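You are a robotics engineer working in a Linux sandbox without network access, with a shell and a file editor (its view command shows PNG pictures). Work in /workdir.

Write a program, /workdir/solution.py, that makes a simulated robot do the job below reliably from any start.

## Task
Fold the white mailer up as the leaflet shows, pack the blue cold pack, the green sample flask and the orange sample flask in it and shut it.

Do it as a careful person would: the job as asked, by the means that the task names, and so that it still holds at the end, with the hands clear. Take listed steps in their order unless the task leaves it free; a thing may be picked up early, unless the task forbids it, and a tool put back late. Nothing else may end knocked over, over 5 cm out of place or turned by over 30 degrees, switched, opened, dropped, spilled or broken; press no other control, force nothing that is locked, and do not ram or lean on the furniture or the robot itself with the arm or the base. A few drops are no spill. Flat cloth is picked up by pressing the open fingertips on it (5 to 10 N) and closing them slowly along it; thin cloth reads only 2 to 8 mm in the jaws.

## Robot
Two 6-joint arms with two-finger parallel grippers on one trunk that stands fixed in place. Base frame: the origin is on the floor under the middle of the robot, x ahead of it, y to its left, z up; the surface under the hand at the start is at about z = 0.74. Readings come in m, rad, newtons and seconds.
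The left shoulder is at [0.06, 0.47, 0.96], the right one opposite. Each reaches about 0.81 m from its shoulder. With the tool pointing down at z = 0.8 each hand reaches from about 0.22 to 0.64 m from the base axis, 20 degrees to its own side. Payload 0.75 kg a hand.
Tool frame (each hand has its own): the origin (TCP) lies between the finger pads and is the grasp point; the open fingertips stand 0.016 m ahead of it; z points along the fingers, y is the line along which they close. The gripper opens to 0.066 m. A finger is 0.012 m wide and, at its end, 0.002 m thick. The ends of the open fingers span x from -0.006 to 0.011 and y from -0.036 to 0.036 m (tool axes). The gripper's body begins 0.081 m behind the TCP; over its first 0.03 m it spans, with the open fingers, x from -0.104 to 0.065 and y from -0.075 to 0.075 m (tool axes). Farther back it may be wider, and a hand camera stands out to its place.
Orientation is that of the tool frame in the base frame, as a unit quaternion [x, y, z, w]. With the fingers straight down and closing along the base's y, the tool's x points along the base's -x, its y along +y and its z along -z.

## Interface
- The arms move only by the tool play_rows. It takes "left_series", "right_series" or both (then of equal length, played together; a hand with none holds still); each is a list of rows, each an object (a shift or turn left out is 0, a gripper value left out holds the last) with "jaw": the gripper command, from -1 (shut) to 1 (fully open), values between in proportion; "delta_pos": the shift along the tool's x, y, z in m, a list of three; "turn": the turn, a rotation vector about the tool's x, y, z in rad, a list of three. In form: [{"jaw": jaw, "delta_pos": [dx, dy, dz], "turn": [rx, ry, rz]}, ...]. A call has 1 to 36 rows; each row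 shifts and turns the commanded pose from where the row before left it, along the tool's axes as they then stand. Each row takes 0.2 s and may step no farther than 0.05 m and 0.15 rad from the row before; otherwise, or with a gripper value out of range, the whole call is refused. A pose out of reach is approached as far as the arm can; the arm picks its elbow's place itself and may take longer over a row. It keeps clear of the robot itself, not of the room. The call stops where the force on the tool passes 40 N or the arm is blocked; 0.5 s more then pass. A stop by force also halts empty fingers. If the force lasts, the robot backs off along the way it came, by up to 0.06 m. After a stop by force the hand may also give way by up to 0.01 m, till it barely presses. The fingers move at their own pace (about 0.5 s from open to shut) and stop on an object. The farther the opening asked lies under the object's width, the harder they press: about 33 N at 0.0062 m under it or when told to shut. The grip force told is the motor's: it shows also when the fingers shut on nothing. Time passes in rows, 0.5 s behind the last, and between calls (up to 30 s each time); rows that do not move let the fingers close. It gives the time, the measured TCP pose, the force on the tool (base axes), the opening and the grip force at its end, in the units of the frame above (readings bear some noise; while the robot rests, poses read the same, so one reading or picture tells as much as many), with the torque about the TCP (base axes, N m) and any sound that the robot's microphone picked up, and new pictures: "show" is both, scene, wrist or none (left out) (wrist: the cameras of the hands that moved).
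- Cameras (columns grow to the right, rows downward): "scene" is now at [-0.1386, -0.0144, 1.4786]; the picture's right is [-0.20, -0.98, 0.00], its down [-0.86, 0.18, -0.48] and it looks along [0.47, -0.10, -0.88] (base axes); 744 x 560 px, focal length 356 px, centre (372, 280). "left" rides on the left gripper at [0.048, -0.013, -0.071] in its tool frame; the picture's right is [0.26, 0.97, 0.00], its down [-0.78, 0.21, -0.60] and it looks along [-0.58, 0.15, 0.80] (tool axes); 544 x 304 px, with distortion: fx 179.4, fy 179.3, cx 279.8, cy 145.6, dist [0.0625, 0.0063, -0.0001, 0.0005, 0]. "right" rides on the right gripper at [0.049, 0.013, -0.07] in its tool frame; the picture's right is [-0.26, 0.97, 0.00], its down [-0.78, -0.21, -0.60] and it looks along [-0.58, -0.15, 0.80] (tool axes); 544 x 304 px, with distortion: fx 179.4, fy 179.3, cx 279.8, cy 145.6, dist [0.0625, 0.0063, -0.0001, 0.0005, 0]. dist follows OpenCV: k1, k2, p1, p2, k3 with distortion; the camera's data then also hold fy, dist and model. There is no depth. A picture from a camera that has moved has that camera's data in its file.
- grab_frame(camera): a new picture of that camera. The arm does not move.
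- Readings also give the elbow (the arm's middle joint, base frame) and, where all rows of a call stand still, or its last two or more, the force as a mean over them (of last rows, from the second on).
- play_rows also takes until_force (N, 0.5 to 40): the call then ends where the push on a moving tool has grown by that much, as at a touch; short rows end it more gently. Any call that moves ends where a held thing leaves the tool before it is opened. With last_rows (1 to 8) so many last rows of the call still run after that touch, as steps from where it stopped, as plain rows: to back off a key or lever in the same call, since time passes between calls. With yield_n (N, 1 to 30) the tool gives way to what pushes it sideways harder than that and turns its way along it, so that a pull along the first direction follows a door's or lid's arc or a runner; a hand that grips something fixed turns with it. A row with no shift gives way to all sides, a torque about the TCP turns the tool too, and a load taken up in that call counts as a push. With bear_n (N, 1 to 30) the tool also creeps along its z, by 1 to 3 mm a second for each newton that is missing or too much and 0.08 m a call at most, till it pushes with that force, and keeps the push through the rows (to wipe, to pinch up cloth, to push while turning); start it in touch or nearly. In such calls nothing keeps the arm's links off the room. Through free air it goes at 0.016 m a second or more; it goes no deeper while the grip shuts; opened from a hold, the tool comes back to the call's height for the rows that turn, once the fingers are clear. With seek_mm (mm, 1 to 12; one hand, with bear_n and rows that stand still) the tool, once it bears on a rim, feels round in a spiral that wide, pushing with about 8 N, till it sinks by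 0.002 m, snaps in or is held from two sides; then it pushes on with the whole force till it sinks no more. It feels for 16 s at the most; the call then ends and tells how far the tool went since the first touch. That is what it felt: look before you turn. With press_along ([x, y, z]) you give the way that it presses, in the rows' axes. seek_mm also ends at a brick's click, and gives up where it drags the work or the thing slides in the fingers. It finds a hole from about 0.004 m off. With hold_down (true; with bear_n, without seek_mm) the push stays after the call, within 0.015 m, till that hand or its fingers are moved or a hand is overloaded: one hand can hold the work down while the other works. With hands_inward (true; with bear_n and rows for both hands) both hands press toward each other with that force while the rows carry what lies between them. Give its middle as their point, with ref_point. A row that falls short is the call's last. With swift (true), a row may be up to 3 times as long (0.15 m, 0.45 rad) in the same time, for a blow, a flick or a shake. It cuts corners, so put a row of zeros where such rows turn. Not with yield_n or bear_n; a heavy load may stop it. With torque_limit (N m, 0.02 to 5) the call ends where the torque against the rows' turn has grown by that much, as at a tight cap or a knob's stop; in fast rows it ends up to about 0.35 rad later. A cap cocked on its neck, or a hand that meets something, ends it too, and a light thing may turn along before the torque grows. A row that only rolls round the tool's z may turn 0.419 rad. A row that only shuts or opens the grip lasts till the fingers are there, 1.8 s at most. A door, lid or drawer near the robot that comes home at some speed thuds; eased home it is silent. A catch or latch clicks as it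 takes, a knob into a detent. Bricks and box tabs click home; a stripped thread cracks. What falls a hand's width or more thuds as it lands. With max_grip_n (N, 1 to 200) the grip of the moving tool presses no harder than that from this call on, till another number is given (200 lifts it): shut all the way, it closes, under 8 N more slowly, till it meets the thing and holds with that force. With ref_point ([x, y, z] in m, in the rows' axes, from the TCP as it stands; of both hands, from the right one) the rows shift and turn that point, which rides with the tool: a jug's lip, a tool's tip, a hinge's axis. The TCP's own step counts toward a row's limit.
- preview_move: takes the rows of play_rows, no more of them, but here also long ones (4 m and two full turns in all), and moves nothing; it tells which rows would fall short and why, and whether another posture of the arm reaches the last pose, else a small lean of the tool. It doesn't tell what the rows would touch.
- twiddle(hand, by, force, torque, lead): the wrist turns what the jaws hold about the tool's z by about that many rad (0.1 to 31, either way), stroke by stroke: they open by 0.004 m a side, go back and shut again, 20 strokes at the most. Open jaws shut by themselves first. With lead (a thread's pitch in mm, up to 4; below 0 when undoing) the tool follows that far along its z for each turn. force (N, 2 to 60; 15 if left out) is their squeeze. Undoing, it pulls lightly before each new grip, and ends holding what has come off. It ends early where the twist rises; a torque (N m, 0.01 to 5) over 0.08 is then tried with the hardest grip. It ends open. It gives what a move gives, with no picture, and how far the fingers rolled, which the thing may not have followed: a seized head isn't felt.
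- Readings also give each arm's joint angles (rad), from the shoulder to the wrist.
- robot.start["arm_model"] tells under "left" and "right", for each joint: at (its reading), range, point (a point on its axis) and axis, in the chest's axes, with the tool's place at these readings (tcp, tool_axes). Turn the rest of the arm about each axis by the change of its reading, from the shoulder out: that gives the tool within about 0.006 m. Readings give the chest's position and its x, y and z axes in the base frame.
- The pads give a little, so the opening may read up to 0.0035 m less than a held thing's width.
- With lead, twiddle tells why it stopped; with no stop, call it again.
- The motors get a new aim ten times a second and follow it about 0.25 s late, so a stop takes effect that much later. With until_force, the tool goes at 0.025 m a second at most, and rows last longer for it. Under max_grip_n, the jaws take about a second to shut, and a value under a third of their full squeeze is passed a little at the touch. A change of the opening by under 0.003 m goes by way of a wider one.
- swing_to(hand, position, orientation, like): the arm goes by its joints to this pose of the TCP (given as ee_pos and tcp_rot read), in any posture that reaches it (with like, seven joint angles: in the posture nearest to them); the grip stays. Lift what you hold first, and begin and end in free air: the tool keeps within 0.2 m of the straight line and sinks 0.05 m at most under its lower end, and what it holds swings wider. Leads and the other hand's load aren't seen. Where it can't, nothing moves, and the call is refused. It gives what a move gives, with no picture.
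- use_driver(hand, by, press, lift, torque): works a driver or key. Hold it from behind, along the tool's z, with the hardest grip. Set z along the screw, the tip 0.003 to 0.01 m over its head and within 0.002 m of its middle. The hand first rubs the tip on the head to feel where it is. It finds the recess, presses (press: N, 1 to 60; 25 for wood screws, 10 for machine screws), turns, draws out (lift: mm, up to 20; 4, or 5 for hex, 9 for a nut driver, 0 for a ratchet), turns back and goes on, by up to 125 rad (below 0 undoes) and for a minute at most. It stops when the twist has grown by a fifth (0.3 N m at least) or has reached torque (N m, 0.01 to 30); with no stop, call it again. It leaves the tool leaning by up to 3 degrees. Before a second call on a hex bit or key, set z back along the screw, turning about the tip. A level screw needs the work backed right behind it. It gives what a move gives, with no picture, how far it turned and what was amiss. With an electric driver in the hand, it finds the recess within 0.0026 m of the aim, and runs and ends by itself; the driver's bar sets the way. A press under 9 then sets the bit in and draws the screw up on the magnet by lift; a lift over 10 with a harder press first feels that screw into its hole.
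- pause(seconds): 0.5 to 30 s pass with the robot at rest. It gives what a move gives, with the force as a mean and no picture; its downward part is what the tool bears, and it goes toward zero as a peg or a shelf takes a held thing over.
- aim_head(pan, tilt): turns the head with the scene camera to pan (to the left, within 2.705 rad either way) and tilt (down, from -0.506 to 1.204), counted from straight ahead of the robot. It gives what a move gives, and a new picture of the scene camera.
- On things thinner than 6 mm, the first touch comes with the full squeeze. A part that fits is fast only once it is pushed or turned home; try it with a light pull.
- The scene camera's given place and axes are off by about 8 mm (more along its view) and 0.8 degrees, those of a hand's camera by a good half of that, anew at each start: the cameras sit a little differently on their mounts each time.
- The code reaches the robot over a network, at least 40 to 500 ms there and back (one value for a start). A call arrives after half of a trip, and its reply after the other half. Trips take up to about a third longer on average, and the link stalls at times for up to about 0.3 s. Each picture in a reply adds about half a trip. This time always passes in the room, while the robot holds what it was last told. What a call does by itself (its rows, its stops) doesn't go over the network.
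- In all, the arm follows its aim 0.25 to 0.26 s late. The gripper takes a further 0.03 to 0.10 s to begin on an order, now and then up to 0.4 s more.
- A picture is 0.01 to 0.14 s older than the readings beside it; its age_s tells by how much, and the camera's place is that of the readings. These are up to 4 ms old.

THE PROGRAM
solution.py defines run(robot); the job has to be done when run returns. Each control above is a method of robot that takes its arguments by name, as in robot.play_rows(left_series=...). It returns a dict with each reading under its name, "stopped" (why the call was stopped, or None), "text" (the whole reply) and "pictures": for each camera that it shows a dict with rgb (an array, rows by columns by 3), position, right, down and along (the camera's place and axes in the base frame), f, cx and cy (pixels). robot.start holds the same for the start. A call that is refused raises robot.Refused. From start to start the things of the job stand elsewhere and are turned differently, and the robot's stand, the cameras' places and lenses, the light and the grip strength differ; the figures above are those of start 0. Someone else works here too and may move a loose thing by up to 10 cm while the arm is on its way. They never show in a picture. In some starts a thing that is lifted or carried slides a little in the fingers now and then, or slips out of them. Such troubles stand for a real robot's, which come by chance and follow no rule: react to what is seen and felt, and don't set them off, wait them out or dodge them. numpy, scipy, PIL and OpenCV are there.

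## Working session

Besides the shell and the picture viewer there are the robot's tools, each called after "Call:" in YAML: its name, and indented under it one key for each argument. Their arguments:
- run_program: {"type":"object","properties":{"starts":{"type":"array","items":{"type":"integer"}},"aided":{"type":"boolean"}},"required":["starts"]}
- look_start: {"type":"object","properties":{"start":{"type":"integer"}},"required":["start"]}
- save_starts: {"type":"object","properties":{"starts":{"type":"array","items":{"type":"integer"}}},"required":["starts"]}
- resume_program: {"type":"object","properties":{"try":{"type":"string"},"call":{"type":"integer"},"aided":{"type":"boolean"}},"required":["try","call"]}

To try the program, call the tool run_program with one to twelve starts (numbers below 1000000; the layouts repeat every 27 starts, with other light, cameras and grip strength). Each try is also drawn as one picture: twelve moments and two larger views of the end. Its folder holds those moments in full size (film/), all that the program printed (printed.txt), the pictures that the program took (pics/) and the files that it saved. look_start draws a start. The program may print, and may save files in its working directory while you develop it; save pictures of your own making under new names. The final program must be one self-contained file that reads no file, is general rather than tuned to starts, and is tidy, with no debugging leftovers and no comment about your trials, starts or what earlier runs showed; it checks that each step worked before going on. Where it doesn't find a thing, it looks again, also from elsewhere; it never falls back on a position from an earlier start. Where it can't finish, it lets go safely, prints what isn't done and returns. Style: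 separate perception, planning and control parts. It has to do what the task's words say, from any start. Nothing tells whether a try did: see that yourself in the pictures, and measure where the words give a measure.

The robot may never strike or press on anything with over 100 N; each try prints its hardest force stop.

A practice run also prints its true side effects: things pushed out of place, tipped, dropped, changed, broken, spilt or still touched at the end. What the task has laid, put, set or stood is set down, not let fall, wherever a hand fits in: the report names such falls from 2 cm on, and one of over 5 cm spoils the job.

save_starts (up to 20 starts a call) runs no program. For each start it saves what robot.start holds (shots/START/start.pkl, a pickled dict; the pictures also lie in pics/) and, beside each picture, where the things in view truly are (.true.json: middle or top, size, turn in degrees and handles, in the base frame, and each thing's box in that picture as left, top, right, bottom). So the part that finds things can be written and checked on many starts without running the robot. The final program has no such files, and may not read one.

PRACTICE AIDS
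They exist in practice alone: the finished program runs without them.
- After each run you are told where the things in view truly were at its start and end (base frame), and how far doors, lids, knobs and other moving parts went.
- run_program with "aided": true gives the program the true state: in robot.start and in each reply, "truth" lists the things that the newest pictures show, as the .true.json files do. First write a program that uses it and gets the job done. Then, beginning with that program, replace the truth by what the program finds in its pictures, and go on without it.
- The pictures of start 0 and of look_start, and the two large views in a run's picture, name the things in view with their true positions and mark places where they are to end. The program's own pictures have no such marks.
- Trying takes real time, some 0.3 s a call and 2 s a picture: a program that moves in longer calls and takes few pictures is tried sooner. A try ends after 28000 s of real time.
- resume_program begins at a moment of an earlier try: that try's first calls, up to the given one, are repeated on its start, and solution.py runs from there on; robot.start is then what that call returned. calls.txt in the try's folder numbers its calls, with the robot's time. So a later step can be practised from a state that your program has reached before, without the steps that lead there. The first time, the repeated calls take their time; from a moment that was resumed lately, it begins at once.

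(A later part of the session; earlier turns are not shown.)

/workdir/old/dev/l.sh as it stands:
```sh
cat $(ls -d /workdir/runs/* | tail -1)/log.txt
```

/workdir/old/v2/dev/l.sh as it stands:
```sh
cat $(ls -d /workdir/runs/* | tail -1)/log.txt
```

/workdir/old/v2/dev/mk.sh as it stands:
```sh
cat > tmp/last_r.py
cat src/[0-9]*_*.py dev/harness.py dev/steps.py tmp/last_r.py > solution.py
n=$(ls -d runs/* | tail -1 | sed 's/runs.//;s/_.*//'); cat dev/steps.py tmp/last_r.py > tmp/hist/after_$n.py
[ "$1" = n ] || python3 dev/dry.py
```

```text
truly, at the end (base frame, m): white mailer middle [0.349, -0.091, 0.741], turned -91.0 degrees; green sample flask middle [0.349, -0.122, 0.752], turned -2.0 degrees; orange sample flask middle [0.353, -0.072, 0.769], turned -1.0 degrees; yellow cream spout middle [0.291, 0.262, 0.76], turned -55.0 degrees; white mailer left wall top middle [0.35, 0.0, 0.816], turned to 92.3 degrees (shut 90.0, open 0.0); white mailer left outer wall middle [0.35, 0.003, 0.779], turned to 89.6 degrees (shut 90.0, open 0.0); milk tank middle [0.515, 0.245, 0.782], turned -90.0 degrees; white mailer left inner wall middle [0.35, -0.004, 0.779], turned to 87.1 degrees (shut 90.0, open 0.0); white mailer right wall top middle [0.347, -0.181, 0.817], turned to 89.8 degrees (shut 90.0, open 0.0); orange float middle [0.325, 0.415, 0.75], turned -90.0 degrees; brass bowl nut middle [0.215, 0.4, 0.746], turned -180.0 degrees; white mailer right outer wall middle [0.347, -0.184, 0.779], turned to 89.6 degrees (shut 90.0, open 0.0); white mailer lid middle [0.35, -0.091, 0.814], turned to 92.4 degrees (shut 90.0, open 0.0); white mailer right inner wall middle [0.347, -0.177, 0.78], turned to 89.6 degrees (shut 90.0, open 0.0); white mailer right lid wing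 middle [0.351, -0.171, 0.786], turned to 93.9 degrees (shut 90.0, open 0.0); blue float chamber middle [0.47, 0.415, 0.758], turned -90.0 degrees
truly, parts that move: white mailer right back ear turns from 90 (shut) to 0 (open) degrees: 0 at the start, -74.3 to 154.3 on the way, 89.5 at the end; white mailer right wall top turns from 90 (shut) to 0 (open) degrees: 0 at the start, -0.1 to 95.9 on the way, 89.8 at the end; white mailer right outer wall turns from 90 (shut) to 0 (open) degrees: -0 at the start, -0.2 to 90.3 on the way, 89.6 at the end; white mailer right inner wall turns from 90 (shut) to 0 (open) degrees: 0 at the start, -0.1 to 102.6 on the way, 89.6 at the end; white mailer right lid wing turns from 90 (shut) to 0 (open) degrees: 0 at the start, 0 to 172 on the way, 93.9 at the end; white mailer back wall turns from 90 (shut) to 0 (open) degrees: -0 at the start, -0.5 to 161.7 on the way, 89.9 at the end; white mailer left inner wall turns from 90 (shut) to 0 (open) degrees: 0 at the start, 0 to 110.8 on the way, 87.1 at the end; white mailer left wall top turns from 90 (shut) to 0 (open) degrees: 0 at the start, -0.3 to 96 on the way, 92.3 at the end

start 24: the program ran to its end; ended at 858 s after 435 calls; force stops 0; side effects: none; picture: runs/107_start24/film.png
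truly, at the start (base frame, m): white mailer middle [0.263, -0.211, 0.741], turned -85.0 degrees; blue cold pack middle [0.421, 0.094, 0.748], turned 29.0 degrees; white mailer inside top [0.267, -0.211, 0.743], turned -85.0 degrees; green sample flask middle [0.611, -0.045, 0.749], turned -76.0 degrees; orange sample flask middle [0.421, -0.44, 0.749], turned -63.0 degrees; white mailer right inner wall middle [0.281, -0.423, 0.741], turned to 0.0 degrees (shut 90.0, open 0.0); white mailer right wall top middle [0.277, -0.383, 0.741], turned to 0.0 degrees (shut 90.0, open 0.0); white mailer right outer wall middle [0.274, -0.342, 0.741], turned to -0.0 degrees (shut 90.0, open 0.0); white mailer right back ear middle [0.367, -0.32, 0.741], turned to 0.0 degrees (shut 90.0, open 0.0); white mailer right lid wing middle [0.462, -0.305, 0.741], turned to 0.0 degrees (shut 90.0, open 0.0); white mailer back wall middle [0.359, -0.203, 0.741], turned to -0.0 degrees (shut 90.0, open 0.0); white mailer left inner wall middle [0.245, 0.0, 0.741], turned to 0.0 degrees (shut 90.0, open 0.0); white mailer left wall top middle [0.248, -0.04, 0.741], turned to 0.0 degrees (shut 90.0, open 0.0); white mailer lid middle [0.454, -0.195, 0.741], turned to -0.0 degrees (shut 90.0, open 0.0); white mailer left outer wall middle [0.252, -0.081, 0.741], turned to -0.0 degrees (shut 90.0, open 0.0); white mailer left back ear middle [0.348, -0.087, 0.741], turned to 0.0 degrees (shut 90.0, open 0.0)
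truly, at the end (base frame, m): white mailer middle [0.359, -0.083, 0.741], turned -91.0 degrees; blue cold pack middle [0.361, -0.048, 0.751], turned -3.0 degrees; green sample flask middle [0.36, -0.112, 0.752], turned -3.0 degrees; orange sample flask middle [0.366, -0.062, 0.769], turned -3.0 degrees; yellow cream spout middle [0.291, 0.262, 0.76], turned -55.0 degrees; white mailer left wall top middle [0.361, 0.007, 0.816], turned to 92.6 degrees (shut 90.0, open 0.0); white mailer left outer wall middle [0.361, 0.01, 0.779], turned to 89.6 degrees (shut 90.0, open 0.0); milk tank middle [0.515, 0.245, 0.782], turned -90.0 degrees; white mailer left inner wall middle [0.361, 0.003, 0.779], turned to 86.9 degrees (shut 90.0, open 0.0); white mailer left back ear middle [0.395, 0.006, 0.779], turned to 89.5 degrees (shut 90.0, open 0.0); orange float middle [0.325, 0.415, 0.75], turned -90.0 degrees; white mailer right wall top middle [0.357, -0.173, 0.817], turned to 90.1 degrees (shut 90.0, open 0.0); brass bowl nut middle [0.215, 0.4, 0.746], turned -180.0 degrees; white mailer lid middle [0.363, -0.083, 0.814], turned to 94.3 degrees (shut 90.0, open 0.0); white mailer right outer wall middle [0.357, -0.177, 0.779], turned to 89.6 degrees (shut 90.0, open 0.0); white mailer right inner wall middle [0.357, -0.17, 0.78], turned to 89.4 degrees (shut 90.0, open 0.0)
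truly, parts that move: white mailer right inner wall turns from 90 (shut) to 0 (open) degrees: 0 at the start, -0.2 to 103.5 on the way, 89.4 at the end; white mailer right wall top turns from 90 (shut) to 0 (open) degrees: 0 at the start, -0.2 to 95.7 on the way, 90.1 at the end; white mailer right outer wall turns from 90 (shut) to 0 (open) degrees: -0 at the start, -0.9 to 90.3 on the way, 89.6 at the end; white mailer right back ear turns from 90 (shut) to 0 (open) degrees: 0 at the start, -72.6 to 152 on the way, 89.5 at the end; white mailer right lid wing turns from 90 (shut) to 0 (open) degrees: 0 at the start, 0 to 172 on the way, 96 at the end; white mailer back wall turns from 90 (shut) to 0 (open) degrees: -0 at the start, -0.9 to 161.2 on the way, 88 at the end; white mailer left inner wall turns from 90 (shut) to 0 (open) degrees: 0 at the start, -0.1 to 110.4 on the way, 86.9 at the end; white mailer left wall top turns from 90 (shut) to 0 (open) degrees: 0 at the start, -0.2 to 98 on the way, 92.6 at the end

start 25: the program ran to its end; ended at 151 s after 75 calls; force stops 0; side effects: none; picture: runs/107_start25/film.png
truly, at the start (base frame, m): white mailer middle [0.281, -0.241, 0.741], turned -109.0 degrees; blue cold pack middle [0.377, 0.101, 0.748], turned 1.0 degrees; white mailer inside top [0.285, -0.243, 0.743], turned -109.0 degrees; green sample flask middle [0.468, -0.009, 0.749], turned -90.0 degrees; orange sample flask middle [0.555, -0.483, 0.749], turned -68.0 degrees; white mailer right lid wing middle [0.426, -0.407, 0.741], turned to 0.0 degrees (shut 90.0, open 0.0); white mailer right back ear middle [0.333, -0.382, 0.741], turned to 0.0 degrees (shut 90.0, open 0.0); white mailer left inner wall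 middle [0.349, -0.041, 0.741], turned to 0.0 degrees (shut 90.0, open 0.0); white mailer left wall top middle [0.336, -0.079, 0.741], turned to 0.0 degrees (shut 90.0, open 0.0); white mailer lid middle [0.462, -0.303, 0.741], turned to -0.0 degrees (shut 90.0, open 0.0); white mailer left front ear middle [0.228, -0.101, 0.741], turned to -0.0 degrees (shut 90.0, open 0.0); white mailer left outer wall middle [0.323, -0.117, 0.741], turned to -0.0 degrees (shut 90.0, open 0.0); white mailer back wall middle [0.372, -0.273, 0.741], turned to -0.0 degrees (shut 90.0, open 0.0); white mailer right outer wall middle [0.239, -0.366, 0.741], turned to -0.0 degrees (shut 90.0, open 0.0); white mailer right wall top middle [0.225, -0.404, 0.741], turned to 0.0 degrees (shut 90.0, open 0.0); white mailer right inner wall middle [0.212, -0.442, 0.741], turned to 0.0 degrees (shut 90.0, open 0.0)
truly, at the end (base frame, m): white mailer middle [0.275, -0.235, 0.742], turned -110.0 degrees; blue cold pack middle [0.417, 0.109, 0.748], turned 1.0 degrees; white mailer inside top [0.279, -0.237, 0.743], turned -110.0 degrees; green sample flask middle [0.468, -0.009, 0.749], turned -90.0 degrees; orange sample flask middle [0.476, -0.466, 0.749], turned -69.0 degrees; white mailer right lid wing middle [0.416, -0.405, 0.742], turned to -0.0 degrees (shut 90.0, open 0.0); white mailer right back ear middle [0.324, -0.378, 0.742], turned to 0.0 degrees (shut 90.0, open 0.0); yellow cream spout middle [0.291, 0.262, 0.76], turned -55.0 degrees; white mailer right wall top middle [0.216, -0.397, 0.741], turned to 0.0 degrees (shut 90.0, open 0.0); white mailer right inner wall middle [0.202, -0.434, 0.741], turned to -0.0 degrees (shut 90.0, open 0.0); white mailer right outer wall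 middle [0.23, -0.358, 0.742], turned to -0.0 degrees (shut 90.0, open 0.0); milk tank middle [0.515, 0.245, 0.782], turned -90.0 degrees; white mailer lid middle [0.455, -0.302, 0.742], turned to 0.0 degrees (shut 90.0, open 0.0); white mailer back wall middle [0.366, -0.269, 0.742], turned to 0.0 degrees (shut 90.0, open 0.0); white mailer tuck flap middle [0.54, -0.333, 0.742], turned to 0.0 degrees (shut 90.0, open 0.0); orange float middle [0.325, 0.415, 0.75], turned -90.0 degrees
truly, parts that move: white mailer right lid wing turns from 90 (shut) to 0 (open) degrees: 0 at the start, 0 to 0 on the way, -0 at the end; white mailer right back ear turns from 90 (shut) to 0 (open) degrees: 0 at the start, 0 to 0 on the way, 0 at the end; white mailer left inner wall turns from 90 (shut) to 0 (open) degrees: 0 at the start, 0 to 0 on the way, 0 at the end; white mailer left wall top turns from 90 (shut) to 0 (open) degrees: 0 at the start, 0 to 0 on the way, 0 at the end; white mailer lid turns from 90 (shut) to 0 (open) degrees: -0 at the start, -0 to -0 on the way, 0 at the end; white mailer left front ear turns from 90 (shut) to 0 (open) degrees: -0 at the start, -0 to -0 on the way, 0 at the end; white mailer left outer wall turns from 90 (shut) to 0 (open) degrees: -0 at the start, -0 to -0 on the way, -0 at the end; white mailer back wall turns from 90 (shut) to 0 (open) degrees: -0 at the start, -0 to -0 on the way, 0 at the end
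FAILED take hold of the blank gave up

start 26: the program ran to its end; ended at 279 s after 171 calls; force stops 1, the hardest at 40 N; side effects: none; picture: runs/107_start26/film.png
truly, at the start (base frame, m): white mailer middle [0.32, -0.253, 0.741], turned -88.0 degrees; blue cold pack middle [0.36, 0.106, 0.748], turned 9.0 degrees; white mailer inside top [0.324, -0.252, 0.743], turned -88.0 degrees; green sample flask middle [0.436, -0.045, 0.749], turned -82.0 degrees; orange sample flask middle [0.555, -0.473, 0.749], turned -74.0 degrees; white mailer right outer wall middle [0.324, -0.383, 0.741], turned to -0.0 degrees (shut 90.0, open 0.0); white mailer left inner wall middle [0.313, -0.041, 0.741], turned to 0.0 degrees (shut 90.0, open 0.0); white mailer right wall top middle [0.326, -0.424, 0.741], turned to 0.0 degrees (shut 90.0, open 0.0); white mailer left wall top middle [0.314, -0.081, 0.741], turned to 0.0 degrees (shut 90.0, open 0.0); white mailer right back ear middle [0.419, -0.366, 0.741], turned to 0.0 degrees (shut 90.0, open 0.0); white mailer right front ear middle [0.229, -0.372, 0.741], turned to -0.0 degrees (shut 90.0, open 0.0); white mailer right inner wall middle [0.327, -0.465, 0.741], turned to 0.0 degrees (shut 90.0, open 0.0); white mailer left outer wall middle [0.316, -0.122, 0.741], turned to -0.0 degrees (shut 90.0, open 0.0); white mailer back wall middle [0.417, -0.249, 0.741], turned to -0.0 degrees (shut 90.0, open 0.0); white mailer front wall middle [0.224, -0.256, 0.741], turned to -0.0 degrees (shut 90.0, open 0.0); white mailer left back ear middle [0.411, -0.133, 0.741], turned to 0.0 degrees (shut 90.0, open 0.0)
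truly, at the end (base frame, m): white mailer middle [0.308, -0.231, 0.742], turned -91.0 degrees; blue cold pack middle [0.413, 0.115, 0.748], turned 9.0 degrees; white mailer inside top [0.312, -0.231, 0.743], turned -91.0 degrees; green sample flask middle [0.519, 0.05, 0.749], turned -82.0 degrees; orange sample flask middle [0.47, -0.458, 0.749], turned -73.0 degrees; white mailer right inner wall middle [0.305, -0.443, 0.742], turned to -0.1 degrees (shut 90.0, open 0.0); white mailer right wall top middle [0.306, -0.403, 0.742], turned to -0.1 degrees (shut 90.0, open 0.0); yellow cream spout middle [0.291, 0.262, 0.76], turned -55.0 degrees; white mailer right outer wall middle [0.306, -0.362, 0.742], turned to 0.2 degrees (shut 90.0, open 0.0); white mailer right back ear middle [0.402, -0.349, 0.742], turned to 0.0 degrees (shut 90.0, open 0.0); white mailer right lid wing middle [0.498, -0.343, 0.742], turned to 0.0 degrees (shut 90.0, open 0.0); milk tank middle [0.515, 0.245, 0.782], turned -90.0 degrees; white mailer right front ear middle [0.211, -0.346, 0.742], turned to 0.0 degrees (shut 90.0, open 0.0); orange float middle [0.325, 0.415, 0.75], turned -90.0 degrees; white mailer back wall middle [0.404, -0.232, 0.741], turned to -0.0 degrees (shut 90.0, open 0.0); white mailer left inner wall middle [0.31, -0.019, 0.744], turned to 1.2 degrees (shut 90.0, open 0.0)
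truly, parts that move: white mailer right outer wall turns from 90 (shut) to 0 (open) degrees: -0 at the start, -0 to 0.4 on the way, 0.2 at the end; white mailer left inner wall turns from 90 (shut) to 0 (open) degrees: 0 at the start, -0.3 to 10.7 on the way, 1.2 at the end; white mailer right wall top turns from 90 (shut) to 0 (open) degrees: 0 at the start, -0.1 to 0 on the way, -0.1 at the end; white mailer left wall top turns from 90 (shut) to 0 (open) degrees: 0 at the start, -0.3 to 10.7 on the way, 1.2 at the end; white mailer right back ear turns from 90 (shut) to 0 (open) degrees: 0 at the start, 0 to 0 on the way, 0 at the end; white mailer right front ear turns from 90 (shut) to 0 (open) degrees: -0 at the start, -0 to -0 on the way, 0 at the end; white mailer right inner wall turns from 90 (shut) to 0 (open) degrees: 0 at the start, -0.1 to 0 on the way, -0.1 at the end; white mailer left outer wall turns from 90 (shut) to 0 (open) degrees: -0 at the start, -0 to 2.2 on the way, 0.5 at the end
FAILED take hold of the blank gave up

start 3: the program ran to its end; ended at 885 s after 518 calls; force stops 0; side effects: none; picture: runs/107_start3/film.png
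truly, at the start (base frame, m): white mailer middle [0.251, -0.166, 0.741], turned -104.0 degrees; blue cold pack middle [0.414, 0.066, 0.748], turned -27.0 degrees; white mailer inside top [0.255, -0.167, 0.743], turned -104.0 degrees; green sample flask middle [0.525, 0.015, 0.749], turned -95.0 degrees; orange sample flask middle [0.567, -0.419, 0.749], turned -91.0 degrees; white mailer right back ear middle [0.315, -0.303, 0.741], turned to 0.0 degrees (shut 90.0, open 0.0); white mailer left inner wall middle [0.303, 0.039, 0.741], turned to 0.0 degrees (shut 90.0, open 0.0); white mailer left wall top middle [0.293, 0.0, 0.741], turned to 0.0 degrees (shut 90.0, open 0.0); white mailer right lid wing middle [0.41, -0.32, 0.741], turned to 0.0 degrees (shut 90.0, open 0.0); white mailer left outer wall middle [0.283, -0.039, 0.741], turned to 0.0 degrees (shut 90.0, open 0.0); white mailer right wall top middle [0.209, -0.333, 0.741], turned to 0.0 degrees (shut 90.0, open 0.0); white mailer right outer wall middle [0.219, -0.293, 0.741], turned to 0.0 degrees (shut 90.0, open 0.0); white mailer right inner wall middle [0.199, -0.372, 0.741], turned to 0.0 degrees (shut 90.0, open 0.0); white mailer left back ear middle [0.372, -0.077, 0.741], turned to 0.0 degrees (shut 90.0, open 0.0); white mailer back wall middle [0.345, -0.19, 0.741], turned to -0.0 degrees (shut 90.0, open 0.0); white mailer lid middle [0.437, -0.213, 0.741], turned to -0.0 degrees (shut 90.0, open 0.0)
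truly, at the end (base frame, m): green sample flask middle [0.355, -0.119, 0.752], turned 0.0 degrees; yellow cream spout middle [0.291, 0.262, 0.76], turned -55.0 degrees; white mailer left wall top middle [0.352, 0.002, 0.816], turned to 91.9 degrees (shut 90.0, open 0.0); white mailer left outer wall middle [0.353, 0.005, 0.779], turned to 89.6 degrees (shut 90.0, open 0.0); milk tank middle [0.515, 0.245, 0.782], turned -90.0 degrees; white mailer left inner wall middle [0.352, -0.002, 0.779], turned to 87.5 degrees (shut 90.0, open 0.0); white mailer right wall top middle [0.35, -0.178, 0.817], turned to 90.0 degrees (shut 90.0, open 0.0); orange float middle [0.325, 0.415, 0.75], turned -90.0 degrees; brass bowl nut middle [0.215, 0.4, 0.746], turned -180.0 degrees; white mailer right outer wall middle [0.35, -0.182, 0.779], turned to 89.6 degrees (shut 90.0, open 0.0); white mailer lid middle [0.352, -0.088, 0.814], turned to 91.3 degrees (shut 90.0, open 0.0); white mailer right inner wall middle [0.35, -0.175, 0.78], turned to 89.5 degrees (shut 90.0, open 0.0); white mailer right lid wing middle [0.352, -0.168, 0.786], turned to 93.4 degrees (shut 90.0, open 0.0); blue float chamber middle [0.47, 0.415, 0.758], turned -90.0 degrees; white mailer tuck flap middle [0.295, -0.087, 0.778], turned to 88.3 degrees (shut 90.0, open 0.0); white mailer front wall middle [0.289, -0.087, 0.779], turned to 84.4 degrees (shut 90.0, open 0.0)
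truly, parts that move: white mailer right back ear turns from 90 (shut) to 0 (open) degrees: 0 at the start, -68.3 to 155.7 on the way, 89.5 at the end; white mailer left inner wall turns from 90 (shut) to 0 (open) degrees: 0 at the start, -0.3 to 110.1 on the way, 87.5 at the end; white mailer left wall top turns from 90 (shut) to 0 (open) degrees: 0 at the start, -0.3 to 97.9 on the way, 91.9 at the end; white mailer right lid wing turns from 90 (shut) to 0 (open) degrees: 0 at the start, 0 to 172 on the way, 93.4 at the end; white mailer left outer wall turns from 90 (shut) to 0 (open) degrees: 0 at the start, -0.3 to 90.3 on the way, 89.6 at the end; white mailer right wall top turns from 90 (shut) to 0 (open) degrees: 0 at the start, -0.2 to 95.7 on the way, 90 at the end; white mailer right outer wall turns from 90 (shut) to 0 (open) degrees: 0 at the start, -0.8 to 90.3 on the way, 89.6 at the end; white mailer right inner wall turns from 90 (shut) to 0 (open) degrees: 0 at the start, -0.1 to 110.3 on the way, 89.5 at the end

start 4: the program ran to its end; ended at 856 s after 412 calls; force stops 0; side effects: none; picture: runs/107_start4/film.png
truly, at the start (base frame, m): white mailer middle [0.281, -0.23, 0.741], turned -76.0 degrees; blue cold pack middle [0.406, 0.1, 0.748], turned -18.0 degrees; white mailer inside top [0.285, -0.229, 0.743], turned -76.0 degrees; green sample flask middle [0.523, 0.026, 0.749], turned -53.0 degrees; orange sample flask middle [0.432, -0.425, 0.749], turned -99.0 degrees; white mailer left back ear middle [0.346, -0.094, 0.741], turned to 0.0 degrees (shut 90.0, open 0.0); white mailer left lid wing middle [0.441, -0.077, 0.741], turned to 0.0 degrees (shut 90.0, open 0.0); white mailer left inner wall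 middle [0.231, -0.024, 0.741], turned to 0.0 degrees (shut 90.0, open 0.0); white mailer left wall top middle [0.24, -0.063, 0.741], turned to 0.0 degrees (shut 90.0, open 0.0); white mailer left outer wall middle [0.25, -0.102, 0.741], turned to -0.0 degrees (shut 90.0, open 0.0); white mailer right outer wall middle [0.313, -0.357, 0.741], turned to -0.0 degrees (shut 90.0, open 0.0); white mailer back wall middle [0.375, -0.207, 0.741], turned to -0.0 degrees (shut 90.0, open 0.0); white mailer right wall top middle [0.322, -0.397, 0.741], turned to 0.0 degrees (shut 90.0, open 0.0); white mailer right back ear middle [0.402, -0.32, 0.741], turned to 0.0 degrees (shut 90.0, open 0.0); white mailer lid middle [0.467, -0.184, 0.741], turned to -0.0 degrees (shut 90.0, open 0.0); white mailer right front ear middle [0.217, -0.365, 0.741], turned to -0.0 degrees (shut 90.0, open 0.0)
truly, at the end (base frame, m): white mailer middle [0.352, -0.088, 0.741], turned -92.0 degrees; green sample flask middle [0.351, -0.117, 0.752], turned -1.0 degrees; yellow cream spout middle [0.291, 0.262, 0.76], turned -55.0 degrees; white mailer left wall top middle [0.355, 0.003, 0.816], turned to 92.4 degrees (shut 90.0, open 0.0); white mailer left outer wall middle [0.355, 0.006, 0.779], turned to 89.6 degrees (shut 90.0, open 0.0); milk tank middle [0.515, 0.245, 0.782], turned -90.0 degrees; white mailer right wall top middle [0.35, -0.178, 0.816], turned to 90.9 degrees (shut 90.0, open 0.0); orange float middle [0.325, 0.415, 0.75], turned -90.0 degrees; brass bowl nut middle [0.215, 0.4, 0.746], turned -180.0 degrees; white mailer right outer wall middle [0.35, -0.181, 0.779], turned to 89.6 degrees (shut 90.0, open 0.0); white mailer lid middle [0.353, -0.088, 0.814], turned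 to 91.7 degrees (shut 90.0, open 0.0); white mailer right inner wall middle [0.35, -0.174, 0.779], turned to 88.6 degrees (shut 90.0, open 0.0); white mailer right lid wing middle [0.352, -0.167, 0.786], turned to 95.0 degrees (shut 90.0, open 0.0); blue float chamber middle [0.47, 0.415, 0.758], turned -90.0 degrees; white mailer tuck flap middle [0.296, -0.086, 0.778], turned to 87.8 degrees (shut 90.0, open 0.0); white mailer front wall middle [0.29, -0.086, 0.779], turned to 84.6 degrees (shut 90.0, open 0.0)
truly, parts that move: white mailer left back ear turns from 90 (shut) to 0 (open) degrees: 0 at the start, -65.1 to 135.8 on the way, 89.5 at the end; white mailer left lid wing turns from 90 (shut) to 0 (open) degrees: 0 at the start, 0 to 172 on the way, 103.1 at the end; white mailer left inner wall turns from 90 (shut) to 0 (open) degrees: 0 at the start, 0 to 110.3 on the way, 87 at the end; white mailer left wall top turns from 90 (shut) to 0 (open) degrees: 0 at the start, -0.2 to 97.9 on the way, 92.4 at the end; white mailer left outer wall turns from 90 (shut) to 0 (open) degrees: -0 at the start, -0.4 to 90.3 on the way, 89.6 at the end; white mailer right outer wall turns from 90 (shut) to 0 (open) degrees: -0 at the start, -0.4 to 90.3 on the way, 89.6 at the end; white mailer back wall turns from 90 (shut) to 0 (open) degrees: -0 at the start, -0.2 to 159.1 on the way, 90.6 at the end; white mailer right wall top turns from 90 (shut) to 0 (open) degrees: 0 at the start, -0.1 to 96.1 on the way, 90.9 at the end

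start 6: the program ran to its end; ended at 852 s after 439 calls; force stops 0; side effects: none; picture: runs/107_start6/film.png
truly, at the start (base frame, m): white mailer middle [0.263, -0.204, 0.741], turned -91.0 degrees; blue cold pack middle [0.353, 0.103, 0.748], turned -2.0 degrees; white mailer inside top [0.267, -0.204, 0.743], turned -91.0 degrees; green sample flask middle [0.52, 0.022, 0.749], turned -88.0 degrees; orange sample flask middle [0.414, -0.417, 0.749], turned -76.0 degrees; white mailer right lid wing middle [0.451, -0.318, 0.741], turned to 0.0 degrees (shut 90.0, open 0.0); white mailer left inner wall middle [0.268, 0.008, 0.741], turned to 0.0 degrees (shut 90.0, open 0.0); white mailer left back ear middle [0.36, -0.089, 0.741], turned to 0.0 degrees (shut 90.0, open 0.0); white mailer left wall top middle [0.267, -0.032, 0.741], turned to 0.0 degrees (shut 90.0, open 0.0); white mailer right back ear middle [0.355, -0.322, 0.741], turned to 0.0 degrees (shut 90.0, open 0.0); white mailer left outer wall middle [0.266, -0.073, 0.741], turned to -0.0 degrees (shut 90.0, open 0.0); white mailer left lid wing middle [0.456, -0.098, 0.741], turned to 0.0 degrees (shut 90.0, open 0.0); white mailer lid middle [0.454, -0.208, 0.741], turned to -0.0 degrees (shut 90.0, open 0.0); white mailer right wall top middle [0.259, -0.375, 0.741], turned to 0.0 degrees (shut 90.0, open 0.0); white mailer right inner wall middle [0.258, -0.416, 0.741], turned to 0.0 degrees (shut 90.0, open 0.0); white mailer right outer wall middle [0.26, -0.335, 0.741], turned to -0.0 degrees (shut 90.0, open 0.0)
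truly, at the end (base frame, m): white mailer middle [0.354, -0.085, 0.741], turned -91.0 degrees; green sample flask middle [0.355, -0.116, 0.752], turned -2.0 degrees; yellow cream spout middle [0.291, 0.262, 0.76], turned -55.0 degrees; white mailer left wall top middle [0.355, 0.005, 0.816], turned to 91.9 degrees (shut 90.0, open 0.0); white mailer left outer wall middle [0.355, 0.008, 0.779], turned to 89.6 degrees (shut 90.0, open 0.0); milk tank middle [0.515, 0.245, 0.782], turned -90.0 degrees; white mailer left inner wall middle [0.355, 0.001, 0.779], turned to 87.5 degrees (shut 90.0, open 0.0); white mailer right wall top middle [0.353, -0.176, 0.817], turned to 90.1 degrees (shut 90.0, open 0.0); orange float middle [0.325, 0.415, 0.75], turned -90.0 degrees; brass bowl nut middle [0.215, 0.4, 0.746], turned -180.0 degrees; white mailer right outer wall middle [0.353, -0.179, 0.779], turned to 89.6 degrees (shut 90.0, open 0.0); white mailer right lid wing middle [0.352, -0.165, 0.794], turned to 94.8 degrees (shut 90.0, open 0.0); white mailer lid middle [0.355, -0.085, 0.822], turned to 83.9 degrees (shut 90.0, open 0.0); white mailer right inner wall middle [0.353, -0.172, 0.78], turned to 89.4 degrees (shut 90.0, open 0.0); white mailer tuck flap middle [0.297, -0.085, 0.793], turned to 94.2 degrees (shut 90.0, open 0.0); blue float chamber middle [0.47, 0.415, 0.758], turned -90.0 degrees
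truly, parts that move: white mailer right lid wing turns from 90 (shut) to 0 (open) degrees: 0 at the start, 0 to 172 on the way, 94.8 at the end; white mailer left inner wall turns from 90 (shut) to 0 (open) degrees: 0 at the start, -0.1 to 110 on the way, 87.5 at the end; white mailer left back ear turns from 90 (shut) to 0 (open) degrees: 0 at the start, -71.6 to 135.6 on the way, 89.5 at the end; white mailer left wall top turns from 90 (shut) to 0 (open) degrees: 0 at the start, -0.2 to 97.5 on the way, 91.9 at the end; white mailer right back ear turns from 90 (shut) to 0 (open) degrees: 0 at the start, -71.6 to 154.5 on the way, 89.5 at the end; white mailer left outer wall turns from 90 (shut) to 0 (open) degrees: -0 at the start, -0.4 to 90.3 on the way, 89.6 at the end; white mailer left lid wing turns from 90 (shut) to 0 (open) degrees: 0 at the start, -0.1 to 172 on the way, 102.7 at the end; white mailer lid turns from 90 (shut) to 0 (open) degrees: -0 at the start, -18.4 to 84 on the way, 83.9 at the end
```

```bash
cd /workdir; ls runs | tail -15; wc -l src/*.py; cat dev/mk.sh; cat dev/l.sh; cat dev/seg.sh
```

```text
106_start21
106_start22
106_start23
107_start16
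107_start17
107_start18
107_start19
107_start20
107_start23
107_start24
107_start25
107_start26
107_start3
107_start4
107_start6
   118 src/0_head.py
   168 src/1_model.py
   205 src/2a_percept.py
   196 src/2b_track.py
    99 src/3_kin.py
   260 src/4_ctrl.py
   373 src/5_plan.py
   760 src/6_job.py
  2179 total
# usage: sh dev/mk.sh "args of dev()"   |  sh dev/mk.sh final
cd /workdir
if [ "$1" = final ]; then cat src/[0-9]*_*.py > solution.py; else
cat src/[0-9]*_*.py dev/h2.py > solution.py; printf "def run(robot): dev(robot,$1)\n" >> solution.py; fi
n=$(ls -d runs/* | tail -1 | sed 's/runs.//;s/_.*//'); cp solution.py tmp/hist/sol_after_$n.py; python3 -m py_compile solution.py
# usage: sh dev/l.sh [run number] [grep pattern]
d=$(ls -d /workdir/runs/$1 /workdir/runs/$1_* 2>/dev/null | tail -1); echo $d; grep -E "${2:-^[A-Z]|!!}" $d/log.txt | sed "s,fold_,,g;s, sample flask,,;s,stopped in row.*passed its limit at,STOP,;s,(the readings.*,,;s,stopped in row.*as much as was asked.*,TOUCH,;s, hand out of reach. approached as far as the arm can: row [0-9]*,,;s,_wall,W,g" | cut -c1-${3:-170}
# usage: sh dev/seg.sh run from to [width] [sed filter]   (calls from..to)
d=$(ls -d /workdir/runs/$1 /workdir/runs/$1_* 2>/dev/null | tail -1)
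python3 - $d/log.txt $2 $3 ${4:-200} "$5" <<'P'
import sys,re
f,a,b,w,drop=sys.argv[1],int(sys.argv[2]),int(sys.argv[3]),int(sys.argv[4]),sys.argv[5]
for l in open(f):
    m=re.search(r'#(\d+)',l)
    if m and a<=int(m[1])<=b:
        l=re.sub(r'stopped in row.*passed its limit at','STOP',l.strip()); l=re.sub(r'\(the readings.*','',l); l=re.sub(r' hand out of reach. approached as far as the arm can: row \d*','',l)
        l=re.sub(r'(#\d+ )\w+>',r'\1',l); l=l.replace('fold_','').replace('_wall','W').replace('heard: ','').replace(' sample flask','')
        if drop: l=re.sub(r' ('+drop+r')=-?\d+','',l)
        print(l[:w])
P
```

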